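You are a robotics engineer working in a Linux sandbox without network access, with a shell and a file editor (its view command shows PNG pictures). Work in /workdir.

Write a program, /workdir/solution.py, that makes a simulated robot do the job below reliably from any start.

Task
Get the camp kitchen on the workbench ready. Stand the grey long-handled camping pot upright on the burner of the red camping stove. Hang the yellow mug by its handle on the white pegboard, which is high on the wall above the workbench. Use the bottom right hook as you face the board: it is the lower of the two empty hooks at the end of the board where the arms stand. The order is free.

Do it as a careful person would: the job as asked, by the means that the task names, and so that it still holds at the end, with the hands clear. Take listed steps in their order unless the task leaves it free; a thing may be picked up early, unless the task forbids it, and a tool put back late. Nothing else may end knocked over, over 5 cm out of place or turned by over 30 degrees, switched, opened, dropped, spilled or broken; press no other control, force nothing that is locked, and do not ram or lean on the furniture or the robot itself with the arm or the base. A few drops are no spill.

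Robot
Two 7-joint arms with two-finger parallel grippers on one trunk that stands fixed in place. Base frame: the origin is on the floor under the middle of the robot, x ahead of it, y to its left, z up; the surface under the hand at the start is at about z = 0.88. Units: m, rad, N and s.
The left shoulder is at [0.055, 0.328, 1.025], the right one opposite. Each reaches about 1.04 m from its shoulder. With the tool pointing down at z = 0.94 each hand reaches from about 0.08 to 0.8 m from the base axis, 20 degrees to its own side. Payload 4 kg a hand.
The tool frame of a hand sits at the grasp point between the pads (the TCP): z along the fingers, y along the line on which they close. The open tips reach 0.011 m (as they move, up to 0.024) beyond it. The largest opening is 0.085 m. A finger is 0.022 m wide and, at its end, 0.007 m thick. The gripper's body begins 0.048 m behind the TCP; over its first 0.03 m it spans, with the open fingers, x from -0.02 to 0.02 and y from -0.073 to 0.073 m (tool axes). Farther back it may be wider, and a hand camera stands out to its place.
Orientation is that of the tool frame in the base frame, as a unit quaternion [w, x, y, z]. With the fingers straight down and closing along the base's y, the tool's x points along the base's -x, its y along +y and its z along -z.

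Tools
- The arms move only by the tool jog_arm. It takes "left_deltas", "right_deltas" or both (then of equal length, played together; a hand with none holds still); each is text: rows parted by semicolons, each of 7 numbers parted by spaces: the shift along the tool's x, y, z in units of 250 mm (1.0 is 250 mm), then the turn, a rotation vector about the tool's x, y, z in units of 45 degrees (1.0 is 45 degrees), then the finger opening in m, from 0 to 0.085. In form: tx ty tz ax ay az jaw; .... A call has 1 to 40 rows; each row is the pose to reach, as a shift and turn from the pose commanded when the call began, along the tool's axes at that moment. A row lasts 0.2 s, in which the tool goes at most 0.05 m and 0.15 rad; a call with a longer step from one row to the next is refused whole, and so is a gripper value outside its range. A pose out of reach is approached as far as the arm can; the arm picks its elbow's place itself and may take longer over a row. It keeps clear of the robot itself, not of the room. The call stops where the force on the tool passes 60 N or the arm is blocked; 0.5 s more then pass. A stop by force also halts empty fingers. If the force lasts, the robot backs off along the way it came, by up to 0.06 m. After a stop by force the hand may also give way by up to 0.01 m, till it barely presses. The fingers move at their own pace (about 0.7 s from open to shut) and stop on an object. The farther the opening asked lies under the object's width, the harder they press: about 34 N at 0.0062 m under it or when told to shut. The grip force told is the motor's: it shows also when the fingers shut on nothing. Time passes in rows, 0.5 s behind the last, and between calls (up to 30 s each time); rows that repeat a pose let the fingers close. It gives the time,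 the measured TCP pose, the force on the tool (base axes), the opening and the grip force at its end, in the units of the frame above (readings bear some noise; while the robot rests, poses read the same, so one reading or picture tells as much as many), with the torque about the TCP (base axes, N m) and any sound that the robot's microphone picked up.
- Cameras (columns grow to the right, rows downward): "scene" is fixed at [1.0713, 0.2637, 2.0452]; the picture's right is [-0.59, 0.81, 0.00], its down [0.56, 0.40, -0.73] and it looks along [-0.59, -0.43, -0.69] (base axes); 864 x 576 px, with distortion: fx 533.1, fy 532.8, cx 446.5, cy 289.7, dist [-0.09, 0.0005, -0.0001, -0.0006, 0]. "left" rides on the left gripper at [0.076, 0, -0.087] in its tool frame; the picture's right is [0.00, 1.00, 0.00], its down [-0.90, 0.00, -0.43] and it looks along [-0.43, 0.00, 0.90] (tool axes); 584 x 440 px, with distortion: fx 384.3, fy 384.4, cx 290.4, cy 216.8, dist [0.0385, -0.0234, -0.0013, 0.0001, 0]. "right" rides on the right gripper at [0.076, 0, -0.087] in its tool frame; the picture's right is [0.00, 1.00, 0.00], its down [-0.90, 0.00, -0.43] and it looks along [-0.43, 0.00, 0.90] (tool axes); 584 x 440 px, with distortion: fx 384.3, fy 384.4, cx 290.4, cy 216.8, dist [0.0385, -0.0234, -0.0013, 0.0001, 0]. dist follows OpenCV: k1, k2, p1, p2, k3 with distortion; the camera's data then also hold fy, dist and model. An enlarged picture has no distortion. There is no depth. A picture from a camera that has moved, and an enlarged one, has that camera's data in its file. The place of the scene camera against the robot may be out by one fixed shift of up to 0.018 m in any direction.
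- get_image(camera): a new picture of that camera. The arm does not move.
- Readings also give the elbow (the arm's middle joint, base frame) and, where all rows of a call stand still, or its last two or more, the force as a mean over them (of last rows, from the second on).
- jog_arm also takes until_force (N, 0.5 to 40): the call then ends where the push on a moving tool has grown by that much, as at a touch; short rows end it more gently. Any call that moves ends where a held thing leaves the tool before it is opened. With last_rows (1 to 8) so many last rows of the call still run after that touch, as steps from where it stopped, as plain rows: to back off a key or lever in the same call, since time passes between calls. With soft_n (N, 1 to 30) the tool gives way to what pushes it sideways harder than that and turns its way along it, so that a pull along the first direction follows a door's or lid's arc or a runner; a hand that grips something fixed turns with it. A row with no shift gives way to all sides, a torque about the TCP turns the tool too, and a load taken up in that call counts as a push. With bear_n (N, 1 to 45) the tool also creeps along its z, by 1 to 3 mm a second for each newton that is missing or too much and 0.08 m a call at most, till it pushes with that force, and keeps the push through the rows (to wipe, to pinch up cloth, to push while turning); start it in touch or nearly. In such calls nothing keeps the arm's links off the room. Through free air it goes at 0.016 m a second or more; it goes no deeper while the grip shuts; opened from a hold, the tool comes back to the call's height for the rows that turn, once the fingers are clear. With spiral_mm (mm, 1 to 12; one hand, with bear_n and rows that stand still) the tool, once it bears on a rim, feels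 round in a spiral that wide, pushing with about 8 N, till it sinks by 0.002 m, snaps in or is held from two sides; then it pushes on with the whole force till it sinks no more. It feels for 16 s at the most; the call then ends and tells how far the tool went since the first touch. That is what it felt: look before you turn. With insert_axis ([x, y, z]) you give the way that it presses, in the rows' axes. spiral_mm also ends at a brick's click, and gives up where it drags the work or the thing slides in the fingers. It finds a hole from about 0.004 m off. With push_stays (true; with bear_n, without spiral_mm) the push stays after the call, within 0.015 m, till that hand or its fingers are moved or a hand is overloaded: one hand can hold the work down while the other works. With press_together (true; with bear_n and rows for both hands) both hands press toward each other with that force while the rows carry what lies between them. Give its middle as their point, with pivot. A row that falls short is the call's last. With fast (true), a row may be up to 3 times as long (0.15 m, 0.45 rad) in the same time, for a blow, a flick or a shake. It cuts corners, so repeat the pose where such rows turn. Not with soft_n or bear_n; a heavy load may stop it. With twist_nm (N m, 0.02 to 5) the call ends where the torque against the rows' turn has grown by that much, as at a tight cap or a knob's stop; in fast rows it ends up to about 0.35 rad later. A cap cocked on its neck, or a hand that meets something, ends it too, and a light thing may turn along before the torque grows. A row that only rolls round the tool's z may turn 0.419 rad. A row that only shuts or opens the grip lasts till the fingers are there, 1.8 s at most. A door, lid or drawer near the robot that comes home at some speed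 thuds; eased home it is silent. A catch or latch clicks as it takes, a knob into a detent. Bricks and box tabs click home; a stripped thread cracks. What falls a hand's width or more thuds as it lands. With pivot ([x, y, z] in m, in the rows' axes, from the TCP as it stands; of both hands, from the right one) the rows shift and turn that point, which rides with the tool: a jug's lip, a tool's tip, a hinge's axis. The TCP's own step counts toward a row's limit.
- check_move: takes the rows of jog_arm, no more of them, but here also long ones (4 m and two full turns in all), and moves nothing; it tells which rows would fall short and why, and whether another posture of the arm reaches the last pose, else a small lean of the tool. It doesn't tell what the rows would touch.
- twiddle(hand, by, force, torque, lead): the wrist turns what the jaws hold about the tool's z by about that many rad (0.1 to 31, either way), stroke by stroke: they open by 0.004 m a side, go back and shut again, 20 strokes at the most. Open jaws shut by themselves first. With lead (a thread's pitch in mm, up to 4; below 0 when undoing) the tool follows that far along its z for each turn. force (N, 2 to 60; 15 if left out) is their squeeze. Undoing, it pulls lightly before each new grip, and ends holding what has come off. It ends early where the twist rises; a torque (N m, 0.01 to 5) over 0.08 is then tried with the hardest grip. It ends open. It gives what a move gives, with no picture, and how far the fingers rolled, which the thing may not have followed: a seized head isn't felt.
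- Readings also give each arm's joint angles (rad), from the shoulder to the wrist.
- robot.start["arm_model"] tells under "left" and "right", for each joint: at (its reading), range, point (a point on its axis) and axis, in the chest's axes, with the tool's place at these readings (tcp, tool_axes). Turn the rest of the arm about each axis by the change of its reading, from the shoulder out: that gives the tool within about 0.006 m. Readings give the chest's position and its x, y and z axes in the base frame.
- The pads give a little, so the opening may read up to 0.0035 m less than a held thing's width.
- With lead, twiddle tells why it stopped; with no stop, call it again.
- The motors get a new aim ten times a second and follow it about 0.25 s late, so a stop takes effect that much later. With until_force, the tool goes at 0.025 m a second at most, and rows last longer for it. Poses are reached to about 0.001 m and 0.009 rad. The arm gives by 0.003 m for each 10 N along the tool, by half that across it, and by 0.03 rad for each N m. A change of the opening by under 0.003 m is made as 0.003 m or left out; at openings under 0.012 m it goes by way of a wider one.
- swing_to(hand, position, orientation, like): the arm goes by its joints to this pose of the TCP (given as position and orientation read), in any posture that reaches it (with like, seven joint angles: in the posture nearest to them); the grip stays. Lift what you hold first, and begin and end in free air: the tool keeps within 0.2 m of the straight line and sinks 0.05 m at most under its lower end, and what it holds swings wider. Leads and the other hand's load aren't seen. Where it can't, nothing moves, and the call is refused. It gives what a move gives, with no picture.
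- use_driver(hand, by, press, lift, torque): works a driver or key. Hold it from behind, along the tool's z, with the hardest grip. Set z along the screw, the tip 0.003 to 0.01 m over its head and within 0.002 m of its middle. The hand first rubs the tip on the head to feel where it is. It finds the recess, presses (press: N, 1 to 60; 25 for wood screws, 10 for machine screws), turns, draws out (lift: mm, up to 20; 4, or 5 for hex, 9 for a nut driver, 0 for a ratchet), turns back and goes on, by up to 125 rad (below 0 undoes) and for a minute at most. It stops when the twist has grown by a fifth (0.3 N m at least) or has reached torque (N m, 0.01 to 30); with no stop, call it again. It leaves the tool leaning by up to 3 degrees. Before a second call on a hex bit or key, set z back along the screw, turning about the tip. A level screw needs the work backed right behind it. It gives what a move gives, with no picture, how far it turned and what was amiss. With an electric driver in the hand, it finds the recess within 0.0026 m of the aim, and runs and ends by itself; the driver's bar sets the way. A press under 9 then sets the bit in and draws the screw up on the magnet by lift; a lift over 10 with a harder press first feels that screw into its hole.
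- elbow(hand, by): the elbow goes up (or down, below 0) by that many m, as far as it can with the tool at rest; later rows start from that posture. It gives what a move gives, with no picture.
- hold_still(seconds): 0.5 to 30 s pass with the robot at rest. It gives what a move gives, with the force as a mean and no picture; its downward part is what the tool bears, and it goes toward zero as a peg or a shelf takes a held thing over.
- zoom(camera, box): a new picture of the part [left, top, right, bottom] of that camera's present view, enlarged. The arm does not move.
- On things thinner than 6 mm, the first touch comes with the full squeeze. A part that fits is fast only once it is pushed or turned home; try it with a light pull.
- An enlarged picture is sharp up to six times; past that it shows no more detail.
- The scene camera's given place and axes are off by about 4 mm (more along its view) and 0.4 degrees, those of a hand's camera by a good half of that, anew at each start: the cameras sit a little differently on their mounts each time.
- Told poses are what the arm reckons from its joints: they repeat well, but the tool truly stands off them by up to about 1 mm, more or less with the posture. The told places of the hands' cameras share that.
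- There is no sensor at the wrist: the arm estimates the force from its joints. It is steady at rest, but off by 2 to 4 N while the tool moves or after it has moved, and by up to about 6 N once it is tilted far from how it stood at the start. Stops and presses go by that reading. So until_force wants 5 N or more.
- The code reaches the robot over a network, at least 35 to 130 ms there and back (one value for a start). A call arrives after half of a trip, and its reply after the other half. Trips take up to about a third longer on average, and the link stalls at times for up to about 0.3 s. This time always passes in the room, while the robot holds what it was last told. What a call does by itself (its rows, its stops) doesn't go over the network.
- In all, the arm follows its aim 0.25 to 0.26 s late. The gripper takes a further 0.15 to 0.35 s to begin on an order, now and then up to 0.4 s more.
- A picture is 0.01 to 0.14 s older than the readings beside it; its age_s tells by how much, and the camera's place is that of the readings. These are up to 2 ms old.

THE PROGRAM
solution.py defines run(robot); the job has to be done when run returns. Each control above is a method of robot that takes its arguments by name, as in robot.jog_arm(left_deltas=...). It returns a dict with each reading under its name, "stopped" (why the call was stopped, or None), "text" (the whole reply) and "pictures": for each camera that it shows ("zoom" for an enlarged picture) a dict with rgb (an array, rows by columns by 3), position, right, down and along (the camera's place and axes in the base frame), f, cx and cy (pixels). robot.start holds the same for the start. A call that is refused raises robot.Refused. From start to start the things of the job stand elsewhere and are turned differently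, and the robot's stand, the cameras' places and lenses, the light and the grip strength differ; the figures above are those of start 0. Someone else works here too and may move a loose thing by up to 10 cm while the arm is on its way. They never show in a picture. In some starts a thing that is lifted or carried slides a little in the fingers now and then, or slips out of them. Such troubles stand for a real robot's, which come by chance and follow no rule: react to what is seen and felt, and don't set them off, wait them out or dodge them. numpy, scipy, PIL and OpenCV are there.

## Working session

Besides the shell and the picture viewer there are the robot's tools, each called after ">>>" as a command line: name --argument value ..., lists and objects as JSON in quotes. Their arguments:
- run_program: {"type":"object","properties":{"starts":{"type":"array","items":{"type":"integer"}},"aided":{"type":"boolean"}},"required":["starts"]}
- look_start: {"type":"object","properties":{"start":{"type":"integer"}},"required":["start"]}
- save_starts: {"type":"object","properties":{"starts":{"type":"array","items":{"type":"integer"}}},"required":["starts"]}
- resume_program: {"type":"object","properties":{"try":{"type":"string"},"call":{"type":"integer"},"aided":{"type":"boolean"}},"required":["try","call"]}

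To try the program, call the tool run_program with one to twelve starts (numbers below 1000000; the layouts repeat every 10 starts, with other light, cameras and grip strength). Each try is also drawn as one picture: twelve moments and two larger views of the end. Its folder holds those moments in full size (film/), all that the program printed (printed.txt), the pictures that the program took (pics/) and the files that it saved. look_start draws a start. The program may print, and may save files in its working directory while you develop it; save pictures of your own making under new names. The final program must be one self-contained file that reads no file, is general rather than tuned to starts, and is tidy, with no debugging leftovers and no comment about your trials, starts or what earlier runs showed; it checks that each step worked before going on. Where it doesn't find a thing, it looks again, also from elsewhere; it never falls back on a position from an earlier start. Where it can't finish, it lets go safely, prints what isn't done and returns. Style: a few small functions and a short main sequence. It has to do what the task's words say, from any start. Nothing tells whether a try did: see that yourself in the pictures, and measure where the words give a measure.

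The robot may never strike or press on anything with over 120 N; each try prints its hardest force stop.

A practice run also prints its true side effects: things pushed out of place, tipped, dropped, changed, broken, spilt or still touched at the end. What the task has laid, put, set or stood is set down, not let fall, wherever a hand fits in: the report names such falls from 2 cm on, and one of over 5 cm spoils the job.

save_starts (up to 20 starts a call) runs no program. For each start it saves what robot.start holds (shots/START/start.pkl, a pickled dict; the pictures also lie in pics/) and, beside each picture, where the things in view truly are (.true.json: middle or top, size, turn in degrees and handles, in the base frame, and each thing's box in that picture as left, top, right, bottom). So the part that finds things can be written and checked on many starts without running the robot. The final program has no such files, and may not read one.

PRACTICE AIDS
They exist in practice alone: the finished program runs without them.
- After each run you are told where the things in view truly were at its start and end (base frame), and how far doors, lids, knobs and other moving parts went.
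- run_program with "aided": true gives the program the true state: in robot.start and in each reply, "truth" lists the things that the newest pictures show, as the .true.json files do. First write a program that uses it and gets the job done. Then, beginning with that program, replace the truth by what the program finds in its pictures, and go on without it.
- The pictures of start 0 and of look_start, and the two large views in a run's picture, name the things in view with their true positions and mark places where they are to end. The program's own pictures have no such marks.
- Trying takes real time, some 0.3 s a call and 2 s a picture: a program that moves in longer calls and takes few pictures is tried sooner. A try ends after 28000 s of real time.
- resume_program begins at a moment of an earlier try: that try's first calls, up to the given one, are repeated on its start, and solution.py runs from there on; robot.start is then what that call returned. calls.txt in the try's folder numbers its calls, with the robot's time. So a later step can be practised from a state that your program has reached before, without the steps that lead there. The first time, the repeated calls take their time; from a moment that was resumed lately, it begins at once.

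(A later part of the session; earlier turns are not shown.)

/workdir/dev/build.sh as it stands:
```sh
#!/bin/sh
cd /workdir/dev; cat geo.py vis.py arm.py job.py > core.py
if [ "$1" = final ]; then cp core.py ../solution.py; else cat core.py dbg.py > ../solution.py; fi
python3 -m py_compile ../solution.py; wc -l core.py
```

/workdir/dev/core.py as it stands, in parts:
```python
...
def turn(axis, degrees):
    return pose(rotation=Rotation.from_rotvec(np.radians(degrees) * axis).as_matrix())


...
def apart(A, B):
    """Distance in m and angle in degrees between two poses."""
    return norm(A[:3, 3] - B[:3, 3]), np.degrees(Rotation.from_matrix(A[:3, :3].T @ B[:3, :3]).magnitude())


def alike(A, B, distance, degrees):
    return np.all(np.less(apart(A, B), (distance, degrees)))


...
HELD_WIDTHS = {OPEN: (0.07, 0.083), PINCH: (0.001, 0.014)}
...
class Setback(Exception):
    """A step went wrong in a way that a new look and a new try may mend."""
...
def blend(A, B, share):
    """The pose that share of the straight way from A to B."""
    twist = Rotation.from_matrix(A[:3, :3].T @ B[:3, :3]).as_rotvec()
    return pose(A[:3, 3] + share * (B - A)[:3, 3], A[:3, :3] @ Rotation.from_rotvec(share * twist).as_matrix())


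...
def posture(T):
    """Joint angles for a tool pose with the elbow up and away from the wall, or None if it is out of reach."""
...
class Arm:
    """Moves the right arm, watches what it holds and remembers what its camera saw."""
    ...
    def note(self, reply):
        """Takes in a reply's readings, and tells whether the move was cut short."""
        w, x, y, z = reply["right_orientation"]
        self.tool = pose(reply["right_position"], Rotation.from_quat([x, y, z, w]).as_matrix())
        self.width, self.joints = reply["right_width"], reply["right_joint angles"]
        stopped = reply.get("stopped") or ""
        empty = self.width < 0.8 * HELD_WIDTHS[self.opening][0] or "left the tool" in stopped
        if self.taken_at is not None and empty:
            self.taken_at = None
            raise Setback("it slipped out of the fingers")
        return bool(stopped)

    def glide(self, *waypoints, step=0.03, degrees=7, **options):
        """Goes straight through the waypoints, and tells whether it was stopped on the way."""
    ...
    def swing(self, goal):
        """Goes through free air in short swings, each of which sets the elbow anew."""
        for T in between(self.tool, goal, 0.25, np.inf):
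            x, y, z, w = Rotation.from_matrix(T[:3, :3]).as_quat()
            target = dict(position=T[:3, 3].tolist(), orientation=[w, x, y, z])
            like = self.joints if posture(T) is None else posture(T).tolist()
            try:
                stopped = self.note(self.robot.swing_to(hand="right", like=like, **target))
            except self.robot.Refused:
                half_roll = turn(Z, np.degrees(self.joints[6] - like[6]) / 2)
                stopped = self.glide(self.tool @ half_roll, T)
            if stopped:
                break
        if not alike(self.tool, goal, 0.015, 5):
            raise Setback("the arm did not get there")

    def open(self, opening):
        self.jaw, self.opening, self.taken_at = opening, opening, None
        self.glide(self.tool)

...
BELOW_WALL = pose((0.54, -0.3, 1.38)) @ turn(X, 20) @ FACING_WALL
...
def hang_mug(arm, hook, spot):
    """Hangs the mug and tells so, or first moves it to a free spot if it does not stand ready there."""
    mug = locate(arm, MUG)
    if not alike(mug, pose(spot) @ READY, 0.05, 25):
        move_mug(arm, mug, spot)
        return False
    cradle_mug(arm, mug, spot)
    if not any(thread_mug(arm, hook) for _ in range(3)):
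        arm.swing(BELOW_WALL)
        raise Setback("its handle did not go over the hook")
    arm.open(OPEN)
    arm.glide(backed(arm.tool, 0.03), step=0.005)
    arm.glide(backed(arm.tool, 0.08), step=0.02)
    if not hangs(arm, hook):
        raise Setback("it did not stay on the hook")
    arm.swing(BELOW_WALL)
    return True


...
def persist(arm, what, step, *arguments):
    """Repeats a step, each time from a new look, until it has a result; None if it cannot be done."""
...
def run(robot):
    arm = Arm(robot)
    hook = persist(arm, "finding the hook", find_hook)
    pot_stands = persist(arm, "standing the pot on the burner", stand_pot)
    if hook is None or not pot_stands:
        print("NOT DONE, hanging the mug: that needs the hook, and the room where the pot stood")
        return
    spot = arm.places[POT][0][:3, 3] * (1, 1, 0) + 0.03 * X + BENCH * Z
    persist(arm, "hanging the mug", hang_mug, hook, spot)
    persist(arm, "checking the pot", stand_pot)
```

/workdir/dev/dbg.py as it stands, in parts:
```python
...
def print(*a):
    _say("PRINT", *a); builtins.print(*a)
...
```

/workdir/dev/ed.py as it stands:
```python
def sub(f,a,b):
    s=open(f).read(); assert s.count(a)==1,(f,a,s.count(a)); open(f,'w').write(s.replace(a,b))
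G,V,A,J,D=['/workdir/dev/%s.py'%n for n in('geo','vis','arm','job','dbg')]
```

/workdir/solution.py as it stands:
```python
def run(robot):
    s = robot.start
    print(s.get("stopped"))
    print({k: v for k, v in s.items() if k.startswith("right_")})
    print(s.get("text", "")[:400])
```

```bash
cd /workdir; ls runs/029_start102 runs/029_start102/film runs/031_start102; cat runs/029_start102/printed.txt; sed -n '1,3p;126,134p' runs/029_start102/calls.txt; sed -n '124,131p' runs/030_start102/calls.txt; grep -h "swing.*STOP" runs/0*/log.txt | sed 's/ q \[[^]]*\]//; s/pot\[.*t[0-9]* STOP/STOP/' | cut -c1-230 | tail -20
```

```text
runs/029_start102:
calls.txt
film
film.png
pics
printed.txt
solution.py

runs/029_start102/film:
00_0s.png
01_23s.png
02_44s.png
03_66s.png
04_84s.png
05_110s.png
06_139s.png
07_187s.png
08_224s.png
09_272s.png
10_329s.png
11_367s.png

runs/031_start102:
calls.txt
film
film.png
printed.txt
solution.py
Setback, hanging the mug: the arm did not get there
NOT DONE, hanging the mug: it was not to be seen on the bench
1 9.2 s swing_to
2 14.5 s swing_to
3 18.9 s jog_arm
126 312.4 s jog_arm
127 312.4 s get_image
128 316.1 s swing_to
129 316.9 s jog_arm
130 318.8 s jog_arm
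131 319.6 s jog_arm
132 320.3 s jog_arm
133 324.3 s swing_to
134 327.1 s swing_to
124 310.1 s jog_arm
125 311.8 s jog_arm
126 313.3 s jog_arm
127 313.4 s get_image
128 318.7 s swing_to
129 321.0 s swing_to
130 325.3 s swing_to
131 325.3 s get_image
   #72 t130 locate swing (0.4122 -0.4445 1.1854 y-68 t165) w 0.0851 F [-0.2, 1.0, -2.1] STOP stopped (right hand): the force on the tool passed its limit at 69 N (the readings are fro
   #75 t136 locate swing (0.4181 -0.4304 1.1902 y-41 t177) w 0.0847 F [0.7, 2.7, -1.4] STOP stopped (right hand): the arm was blocked (hand on something outside); the commanded pose 
   #75 t193 swing glide (0.4475 -0.1373 1.1140 y-179 t141) w 0.0082 e-0.44 F [-0.9, -2.6, -2.7] STOP stopped in row 37 (right hand): the arm was blocked (upper arm on something outside); the 
   #303 t694 carry_high swing (1.0219 -0.1170 0.9480 y14 t115) w 0.0809 e-0.16 F [2.2, 3.1, -1.7] pot[0.52, -0.421, 1.026] y-100.0 t0 mug[1.034, -0.13, 0.931] y-33.0 t11 MOVED er can [-0.002, -0.004, 0.0] MOVED er can [-0.011, -0.
   #329 t750 carry_high swing (1.0216 -0.1156 0.9554 y13 t114) w 0.0809 e-0.15 F [0.0, 3.4, -1.7] pot[0.52, -0.421, 1.026] y-100.0 t0 mug[1.034, -0.128, 0.938] y-33.0 t9 MOVED er can [-0.002, -0.004, 0.0] MOVED er can [-0.011, -0.
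   #355 t809 swing glide (1.0199 -0.1150 0.9617 y-1 t114) w 0.0809 e-0.22 F [-0.1, 3.0, -3.7] pot[0.52, -0.421, 1.026] y-100.0 t0 mug[1.036, -0.123, 0.933] y-27.0 t9 MOVED er can [-0.011, -0.019, 0.0] STOP stopped in row 18 (right
   #357 t816 swing glide (1.0217 -0.1099 1.0553 y7 t108) w 0.0809 e-0.21 F [1.9, 3.5, -1.1] pot[0.52, -0.421, 1.026] y-100.0 t0 mug[1.039, -0.12, 1.031] y-28.0 t2 MOVED er can [-0.011, -0.019, 0.0] STOP stopped in row 24 (right ha
   #400 t921 carry_high swing (1.0226 -0.1171 0.9542 y17 t114) w 0.0787 e-0.17 F [0.3, 2.2, -1.1] pot[0.52, -0.421, 1.026] y-100.0 t0 mug[1.036, -0.124, 0.933] y-11.0 t9 MOVED er can [0.001, -0.002, 0.0] MOVED er can [0.008, -0.02
   #438 t1020 carry_high swing (1.0223 -0.1160 0.9542 y17 t115) w 0.0787 e-0.17 F [0.7, 3.1, -1.7] pot[0.52, -0.421, 1.026] y-100.0 t0 mug[1.038, -0.122, 0.935] y-12.0 t9 MOVED er can [0.001, -0.004, 0.0] MOVED er can [-0.007, 0.0
```

```bash
cd /workdir; wc -l runs/029_start10*/calls.txt | tr '\n' ' '; (cat dev/core.py; cat <<'E'

def run(robot):
    arm = Arm(robot)
    A = arm.tool
    M = blend(A, BELOW_WALL, 0.5)
    print(np.round(apart(A, BELOW_WALL), 4), robot.start["time_s"])
    for k in range(8):
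        x, y, z, w = Rotation.from_matrix(M[:3, :3]).as_quat()
        t = robot.hold_still(seconds=0.5)["time_s"]
        r = robot.swing_to(hand="right", position=M[:3, 3].tolist(), orientation=[w, x, y, z], like=posture(M).tolist())
        arm.note(r)
        print(round(r["time_s"] - t, 1), r["stopped"], np.round(apart(arm.tool, M), 3))
        arm.glide(A)
E
) > solution.py
```

```text
  188 runs/029_start100/calls.txt   134 runs/029_start101/calls.txt   155 runs/029_start102/calls.txt   132 runs/029_start103/calls.txt   155 runs/029_start104/calls.txt   156 runs/029_start105/calls.txt   133 runs/029_start106/calls.txt   135 runs/029_start107/calls.txt   135 runs/029_start108/calls.txt   153 runs/029_start109/calls.txt  1476 total 
```

>>> resume_program --try "029_start102" --call 126

```text
start 102: the program ran to its end; ended at 356 s after 24 calls; force stops 0; side effects: none; picture: runs/032_start102/film.png
truly, at the start (base frame, m): camping pot middle [0.424, -0.17, 0.923], turned 110.0 degrees; butane table stove trivet top [0.515, -0.46, 0.983], turned 180.0 degrees; mug middle [0.78, -0.189, 0.936], turned -90.0 degrees; bottom right pegboard hook top [0.632, -0.621, 1.553], turned 180.0 degrees; butane table stove knob middle [0.355, -0.321, 0.918], turned to 0.0 degrees (shut 0.0, open 180.0); butane canister middle [0.353, -0.46, 0.922], turned 180.0 degrees; butane table stove canister lock middle [0.333, -0.522, 0.936], slid to 0.0 (shut 0.0, open 0.016); butane table stove middle [0.47, -0.46, 0.931], turned 180.0 degrees; empty seltzer can middle [0.58, -0.21, 0.941], turned -20.0 degrees; chalk drawer middle [0.384, -0.612, 1.278], slid to 0.0 (shut 0.0, open 0.105); empty seltzer can middle [0.58, -0.13, 0.941], turned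 -90.0 degrees; eyelets drawer middle [0.384, -0.612, 1.346], slid to 0.0 (shut 0.0, open 0.105); rivets drawer middle [0.281, -0.612, 1.346], slid to 0.0 (shut 0.0, open 0.105); can crusher lever middle [0.731, -0.379, 1.231], turned to 88.0 degrees (shut 0.0, open 88.0); can crusher ram middle [0.75, -0.3, 1.108], slid to 0.115 (shut 0.0, open 0.115); fuses drawer middle [0.384, -0.612, 1.414], slid to 0.0 (shut 0.0, open 0.105)
truly, at the end (base frame, m): camping pot middle [0.476, -0.42, 1.026], turned -140.0 degrees; mug middle [0.637, -0.618, 1.509], turned -16.0 degrees; bottom right pegboard hook top [0.632, -0.621, 1.553], turned 180.0 degrees; fuses drawer middle [0.384, -0.612, 1.414], slid to 0.0 (shut 0.0, open 0.105); screws drawer middle [0.384, -0.612, 1.482], slid to 0.0 (shut 0.0, open 0.105); eyelets drawer middle [0.384, -0.612, 1.346], slid to 0.0 (shut 0.0, open 0.105); braces drawer middle [0.384, -0.612, 1.55], slid to 0.0 (shut 0.0, open 0.105); chalk drawer middle [0.384, -0.612, 1.278], slid to 0.0 (shut 0.0, open 0.105); small nuts drawer middle [0.384, -0.612, 1.618], slid to 0.0 (shut 0.0, open 0.105); wire nuts drawer middle [0.281, -0.612, 1.414], slid to 0.0 (shut 0.0, open 0.105); anchors drawer middle [0.281, -0.612, 1.482], slid to 0.0 (shut 0.0, open 0.105); rivets drawer middle [0.281, -0.612, 1.346], slid to 0.0 (shut 0.0, open 0.105); knobs drawer middle [0.281, -0.612, 1.55], slid to 0.0 (shut 0.0, open 0.105); felt pads drawer middle [0.281, -0.612, 1.278], slid to 0.0 (shut 0.0, open 0.105); can crusher lever middle [0.731, -0.379, 1.231], turned to 88.0 degrees (shut 0.0, open 88.0); mid nuts drawer middle [0.281, -0.612, 1.618], slid to 0.0 (shut 0.0, open 0.105)
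truly, parts that move: butane table stove knob turns from 0 (shut) to 180 (open) degrees: 0 at the start, 0 to 0 on the way, 0 at the end; butane table stove canister lock slides from 0 (shut) to 16 (open) mm: 0 at the start, 0 to 0 on the way, 0 at the end; chalk drawer slides from 0 (shut) to 105 (open) mm: 0 at the start, 0 to 0 on the way, 0 at the end; eyelets drawer slides from 0 (shut) to 105 (open) mm: 0 at the start, 0 to 0 on the way, 0 at the end; rivets drawer slides from 0 (shut) to 105 (open) mm: 0 at the start, 0 to 0 on the way, 0 at the end; can crusher lever turns from 0 (shut) to 88 (open) degrees: 88 at the start, 88 to 88 on the way, 88 at the end; can crusher ram slides from 0 (shut) to 115 (open) mm: 115 at the start, 115 to 115 on the way, 115 at the end; fuses drawer slides from 0 (shut) to 105 (open) mm: 0 at the start, 0 to 0 on the way, 0 at the end
[ 0.253  20.1455] 311.3
5.2 None [0.    0.207]
2.7 None [0.001 0.187]
2.7 None [0.001 0.294]
2.7 None [0.001 0.234]
2.8 None [0.001 0.263]
2.8 None [0.001 0.234]
2.8 None [0.    0.307]
2.7 None [0.    0.167]
```

```bash
cd /workdir; cat > solution.py <<'E'
def run(robot):
    s = robot.start
    print(s.get("stopped"), s["right_position"], s["right_orientation"], s["right_width"])
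    print([l for l in s.get("text", "").splitlines() if not l.startswith(("left_", "right_", "chest"))])
E
```

```text
(no output)
```

>>> resume_program --try "029_start102" --call 130

```text
start 102: the program ran to its end; ended at 319 s after 0 calls; force stops 0; side effects: none; picture: runs/033_start102/film.png
truly, at the start (base frame, m): camping pot middle [0.424, -0.17, 0.923], turned 110.0 degrees; butane table stove trivet top [0.515, -0.46, 0.983], turned 180.0 degrees; mug middle [0.78, -0.189, 0.936], turned -90.0 degrees; bottom right pegboard hook top [0.632, -0.621, 1.553], turned 180.0 degrees; butane table stove knob middle [0.355, -0.321, 0.918], turned to 0.0 degrees (shut 0.0, open 180.0); butane canister middle [0.353, -0.46, 0.922], turned 180.0 degrees; butane table stove canister lock middle [0.333, -0.522, 0.936], slid to 0.0 (shut 0.0, open 0.016); butane table stove middle [0.47, -0.46, 0.931], turned 180.0 degrees; empty seltzer can middle [0.58, -0.21, 0.941], turned -20.0 degrees; chalk drawer middle [0.384, -0.612, 1.278], slid to 0.0 (shut 0.0, open 0.105); empty seltzer can middle [0.58, -0.13, 0.941], turned -90.0 degrees; eyelets drawer middle [0.384, -0.612, 1.346], slid to 0.0 (shut 0.0, open 0.105); rivets drawer middle [0.281, -0.612, 1.346], slid to 0.0 (shut 0.0, open 0.105); can crusher lever middle [0.731, -0.379, 1.231], turned to 88.0 degrees (shut 0.0, open 88.0); can crusher ram middle [0.75, -0.3, 1.108], slid to 0.115 (shut 0.0, open 0.115); fuses drawer middle [0.384, -0.612, 1.414], slid to 0.0 (shut 0.0, open 0.105)
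truly, at the end (base frame, m): camping pot middle [0.476, -0.42, 1.026], turned -140.0 degrees; mug middle [0.637, -0.618, 1.509], turned -16.0 degrees; bottom right pegboard hook top [0.632, -0.621, 1.553], turned 180.0 degrees; fuses drawer middle [0.384, -0.612, 1.414], slid to 0.0 (shut 0.0, open 0.105); eyelets drawer middle [0.384, -0.612, 1.346], slid to 0.0 (shut 0.0, open 0.105); can crusher lever middle [0.731, -0.379, 1.231], turned to 88.0 degrees (shut 0.0, open 88.0); screws drawer middle [0.384, -0.612, 1.482], slid to 0.0 (shut 0.0, open 0.105); chalk drawer middle [0.384, -0.612, 1.278], slid to 0.0 (shut 0.0, open 0.105); braces drawer middle [0.384, -0.612, 1.55], slid to 0.0 (shut 0.0, open 0.105); wire nuts drawer middle [0.281, -0.612, 1.414], slid to 0.0 (shut 0.0, open 0.105); rivets drawer middle [0.281, -0.612, 1.346], slid to 0.0 (shut 0.0, open 0.105); anchors drawer middle [0.281, -0.612, 1.482], slid to 0.0 (shut 0.0, open 0.105); felt pads drawer middle [0.281, -0.612, 1.278], slid to 0.0 (shut 0.0, open 0.105); small nuts drawer middle [0.384, -0.612, 1.618], slid to 0.0 (shut 0.0, open 0.105); knobs drawer middle [0.281, -0.612, 1.55], slid to 0.0 (shut 0.0, open 0.105); can crusher ram middle [0.75, -0.3, 1.108], slid to 0.115 (shut 0.0, open 0.115)
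truly, parts that move: butane table stove knob turns from 0 (shut) to 180 (open) degrees: 0 at the start, 0 to 0 on the way, 0 at the end; butane table stove canister lock slides from 0 (shut) to 16 (open) mm: 0 at the start, 0 to 0 on the way, 0 at the end; chalk drawer slides from 0 (shut) to 105 (open) mm: 0 at the start, 0 to 0 on the way, 0 at the end; eyelets drawer slides from 0 (shut) to 105 (open) mm: 0 at the start, 0 to 0 on the way, 0 at the end; rivets drawer slides from 0 (shut) to 105 (open) mm: 0 at the start, 0 to 0 on the way, 0 at the end; can crusher lever turns from 0 (shut) to 88 (open) degrees: 88 at the start, 88 to 88 on the way, 88 at the end; can crusher ram slides from 0 (shut) to 115 (open) mm: 115 at the start, 115 to 115 on the way, 115 at the end; fuses drawer slides from 0 (shut) to 105 (open) mm: 0 at the start, 0 to 0 on the way, 0 at the end
None [0.5113, -0.3801, 1.3809] [0.833, 0.483, 0.236, 0.133] 0.0851
['time_s: 319.3', "right joints allow a turn about the tool's z of: [2.443, -3.491]"]
```

```bash
cd /workdir; cat > /tmp/e4.py <<'E'
exec(open('/workdir/dev/ed.py').read())
sub(A,'''        stopped = reply.get("stopped") or ""
        empty = self.width < 0.8 * HELD_WIDTHS[self.opening][0] or "left the tool" in stopped
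''','''        self.stop = reply.get("stopped") or ""
        empty = self.width < 0.8 * HELD_WIDTHS[self.opening][0] or "left the tool" in self.stop
''')
sub(A,"        return bool(stopped)\n","        return bool(self.stop)\n")
sub(A,'''                stopped = self.note(self.robot.swing_to(hand="right", like=like, **target))
            except self.robot.Refused:
                half_roll = turn(Z, np.degrees(self.joints[6] - like[6]) / 2)
                stopped = self.glide(self.tool @ half_roll, T)
            if stopped:
                break
        if not alike(self.tool, goal, 0.015, 5):
            raise Setback("the arm did not get there")
''','''                self.note(self.robot.swing_to(hand="right", like=like, **target))
            except self.robot.Refused:
                half_roll = turn(Z, np.degrees(self.joints[6] - like[6]) / 2)
                self.glide(self.tool @ half_roll, T)
            if self.stop and not alike(self.tool, T, 0.005, 2):
                break
        if not alike(self.tool, goal, 0.015, 5):
            raise Setback(f"the arm did not get there ({self.stop or 'it fell short'})")
''')
sub(J,'''        raise Setback("it did not stay on the hook")
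    arm.swing(BELOW_WALL)
''','''        raise Setback("it did not stay on the hook")
''')
sub(J,'''    persist(arm, "hanging the mug", hang_mug, hook, spot)
''','''    if persist(arm, "hanging the mug", hang_mug, hook, spot):
        persist(arm, "leaving the wall", Arm.swing, BELOW_WALL)
''')
E
python /tmp/e4.py; sh dev/build.sh final; grep -c REFUSED runs/030_start102/log.txt; wc -l runs/030_start102/calls.txt; grep -h REFUSED runs/02[6-8]*/log.txt | cut -c1-140 | sort | uniq -c | sort -rn | head
```

```text
976 core.py
4
133 runs/030_start102/calls.txt
     15    REFUSED swing_to ['measure_hook', 'swing'] it found no way there; nothing moved
     15    REFUSED swing_to ['find_hook', 'swing'] it found no way there; nothing moved
     14    REFUSED swing_to ['take', 'swing'] it found no way there; nothing moved
      8    REFUSED swing_to ['cradle_mug', 'swing'] it found no way there; nothing moved
      1    REFUSED swing_to ['hang_mug', 'swing'] it found no way there; nothing moved
```

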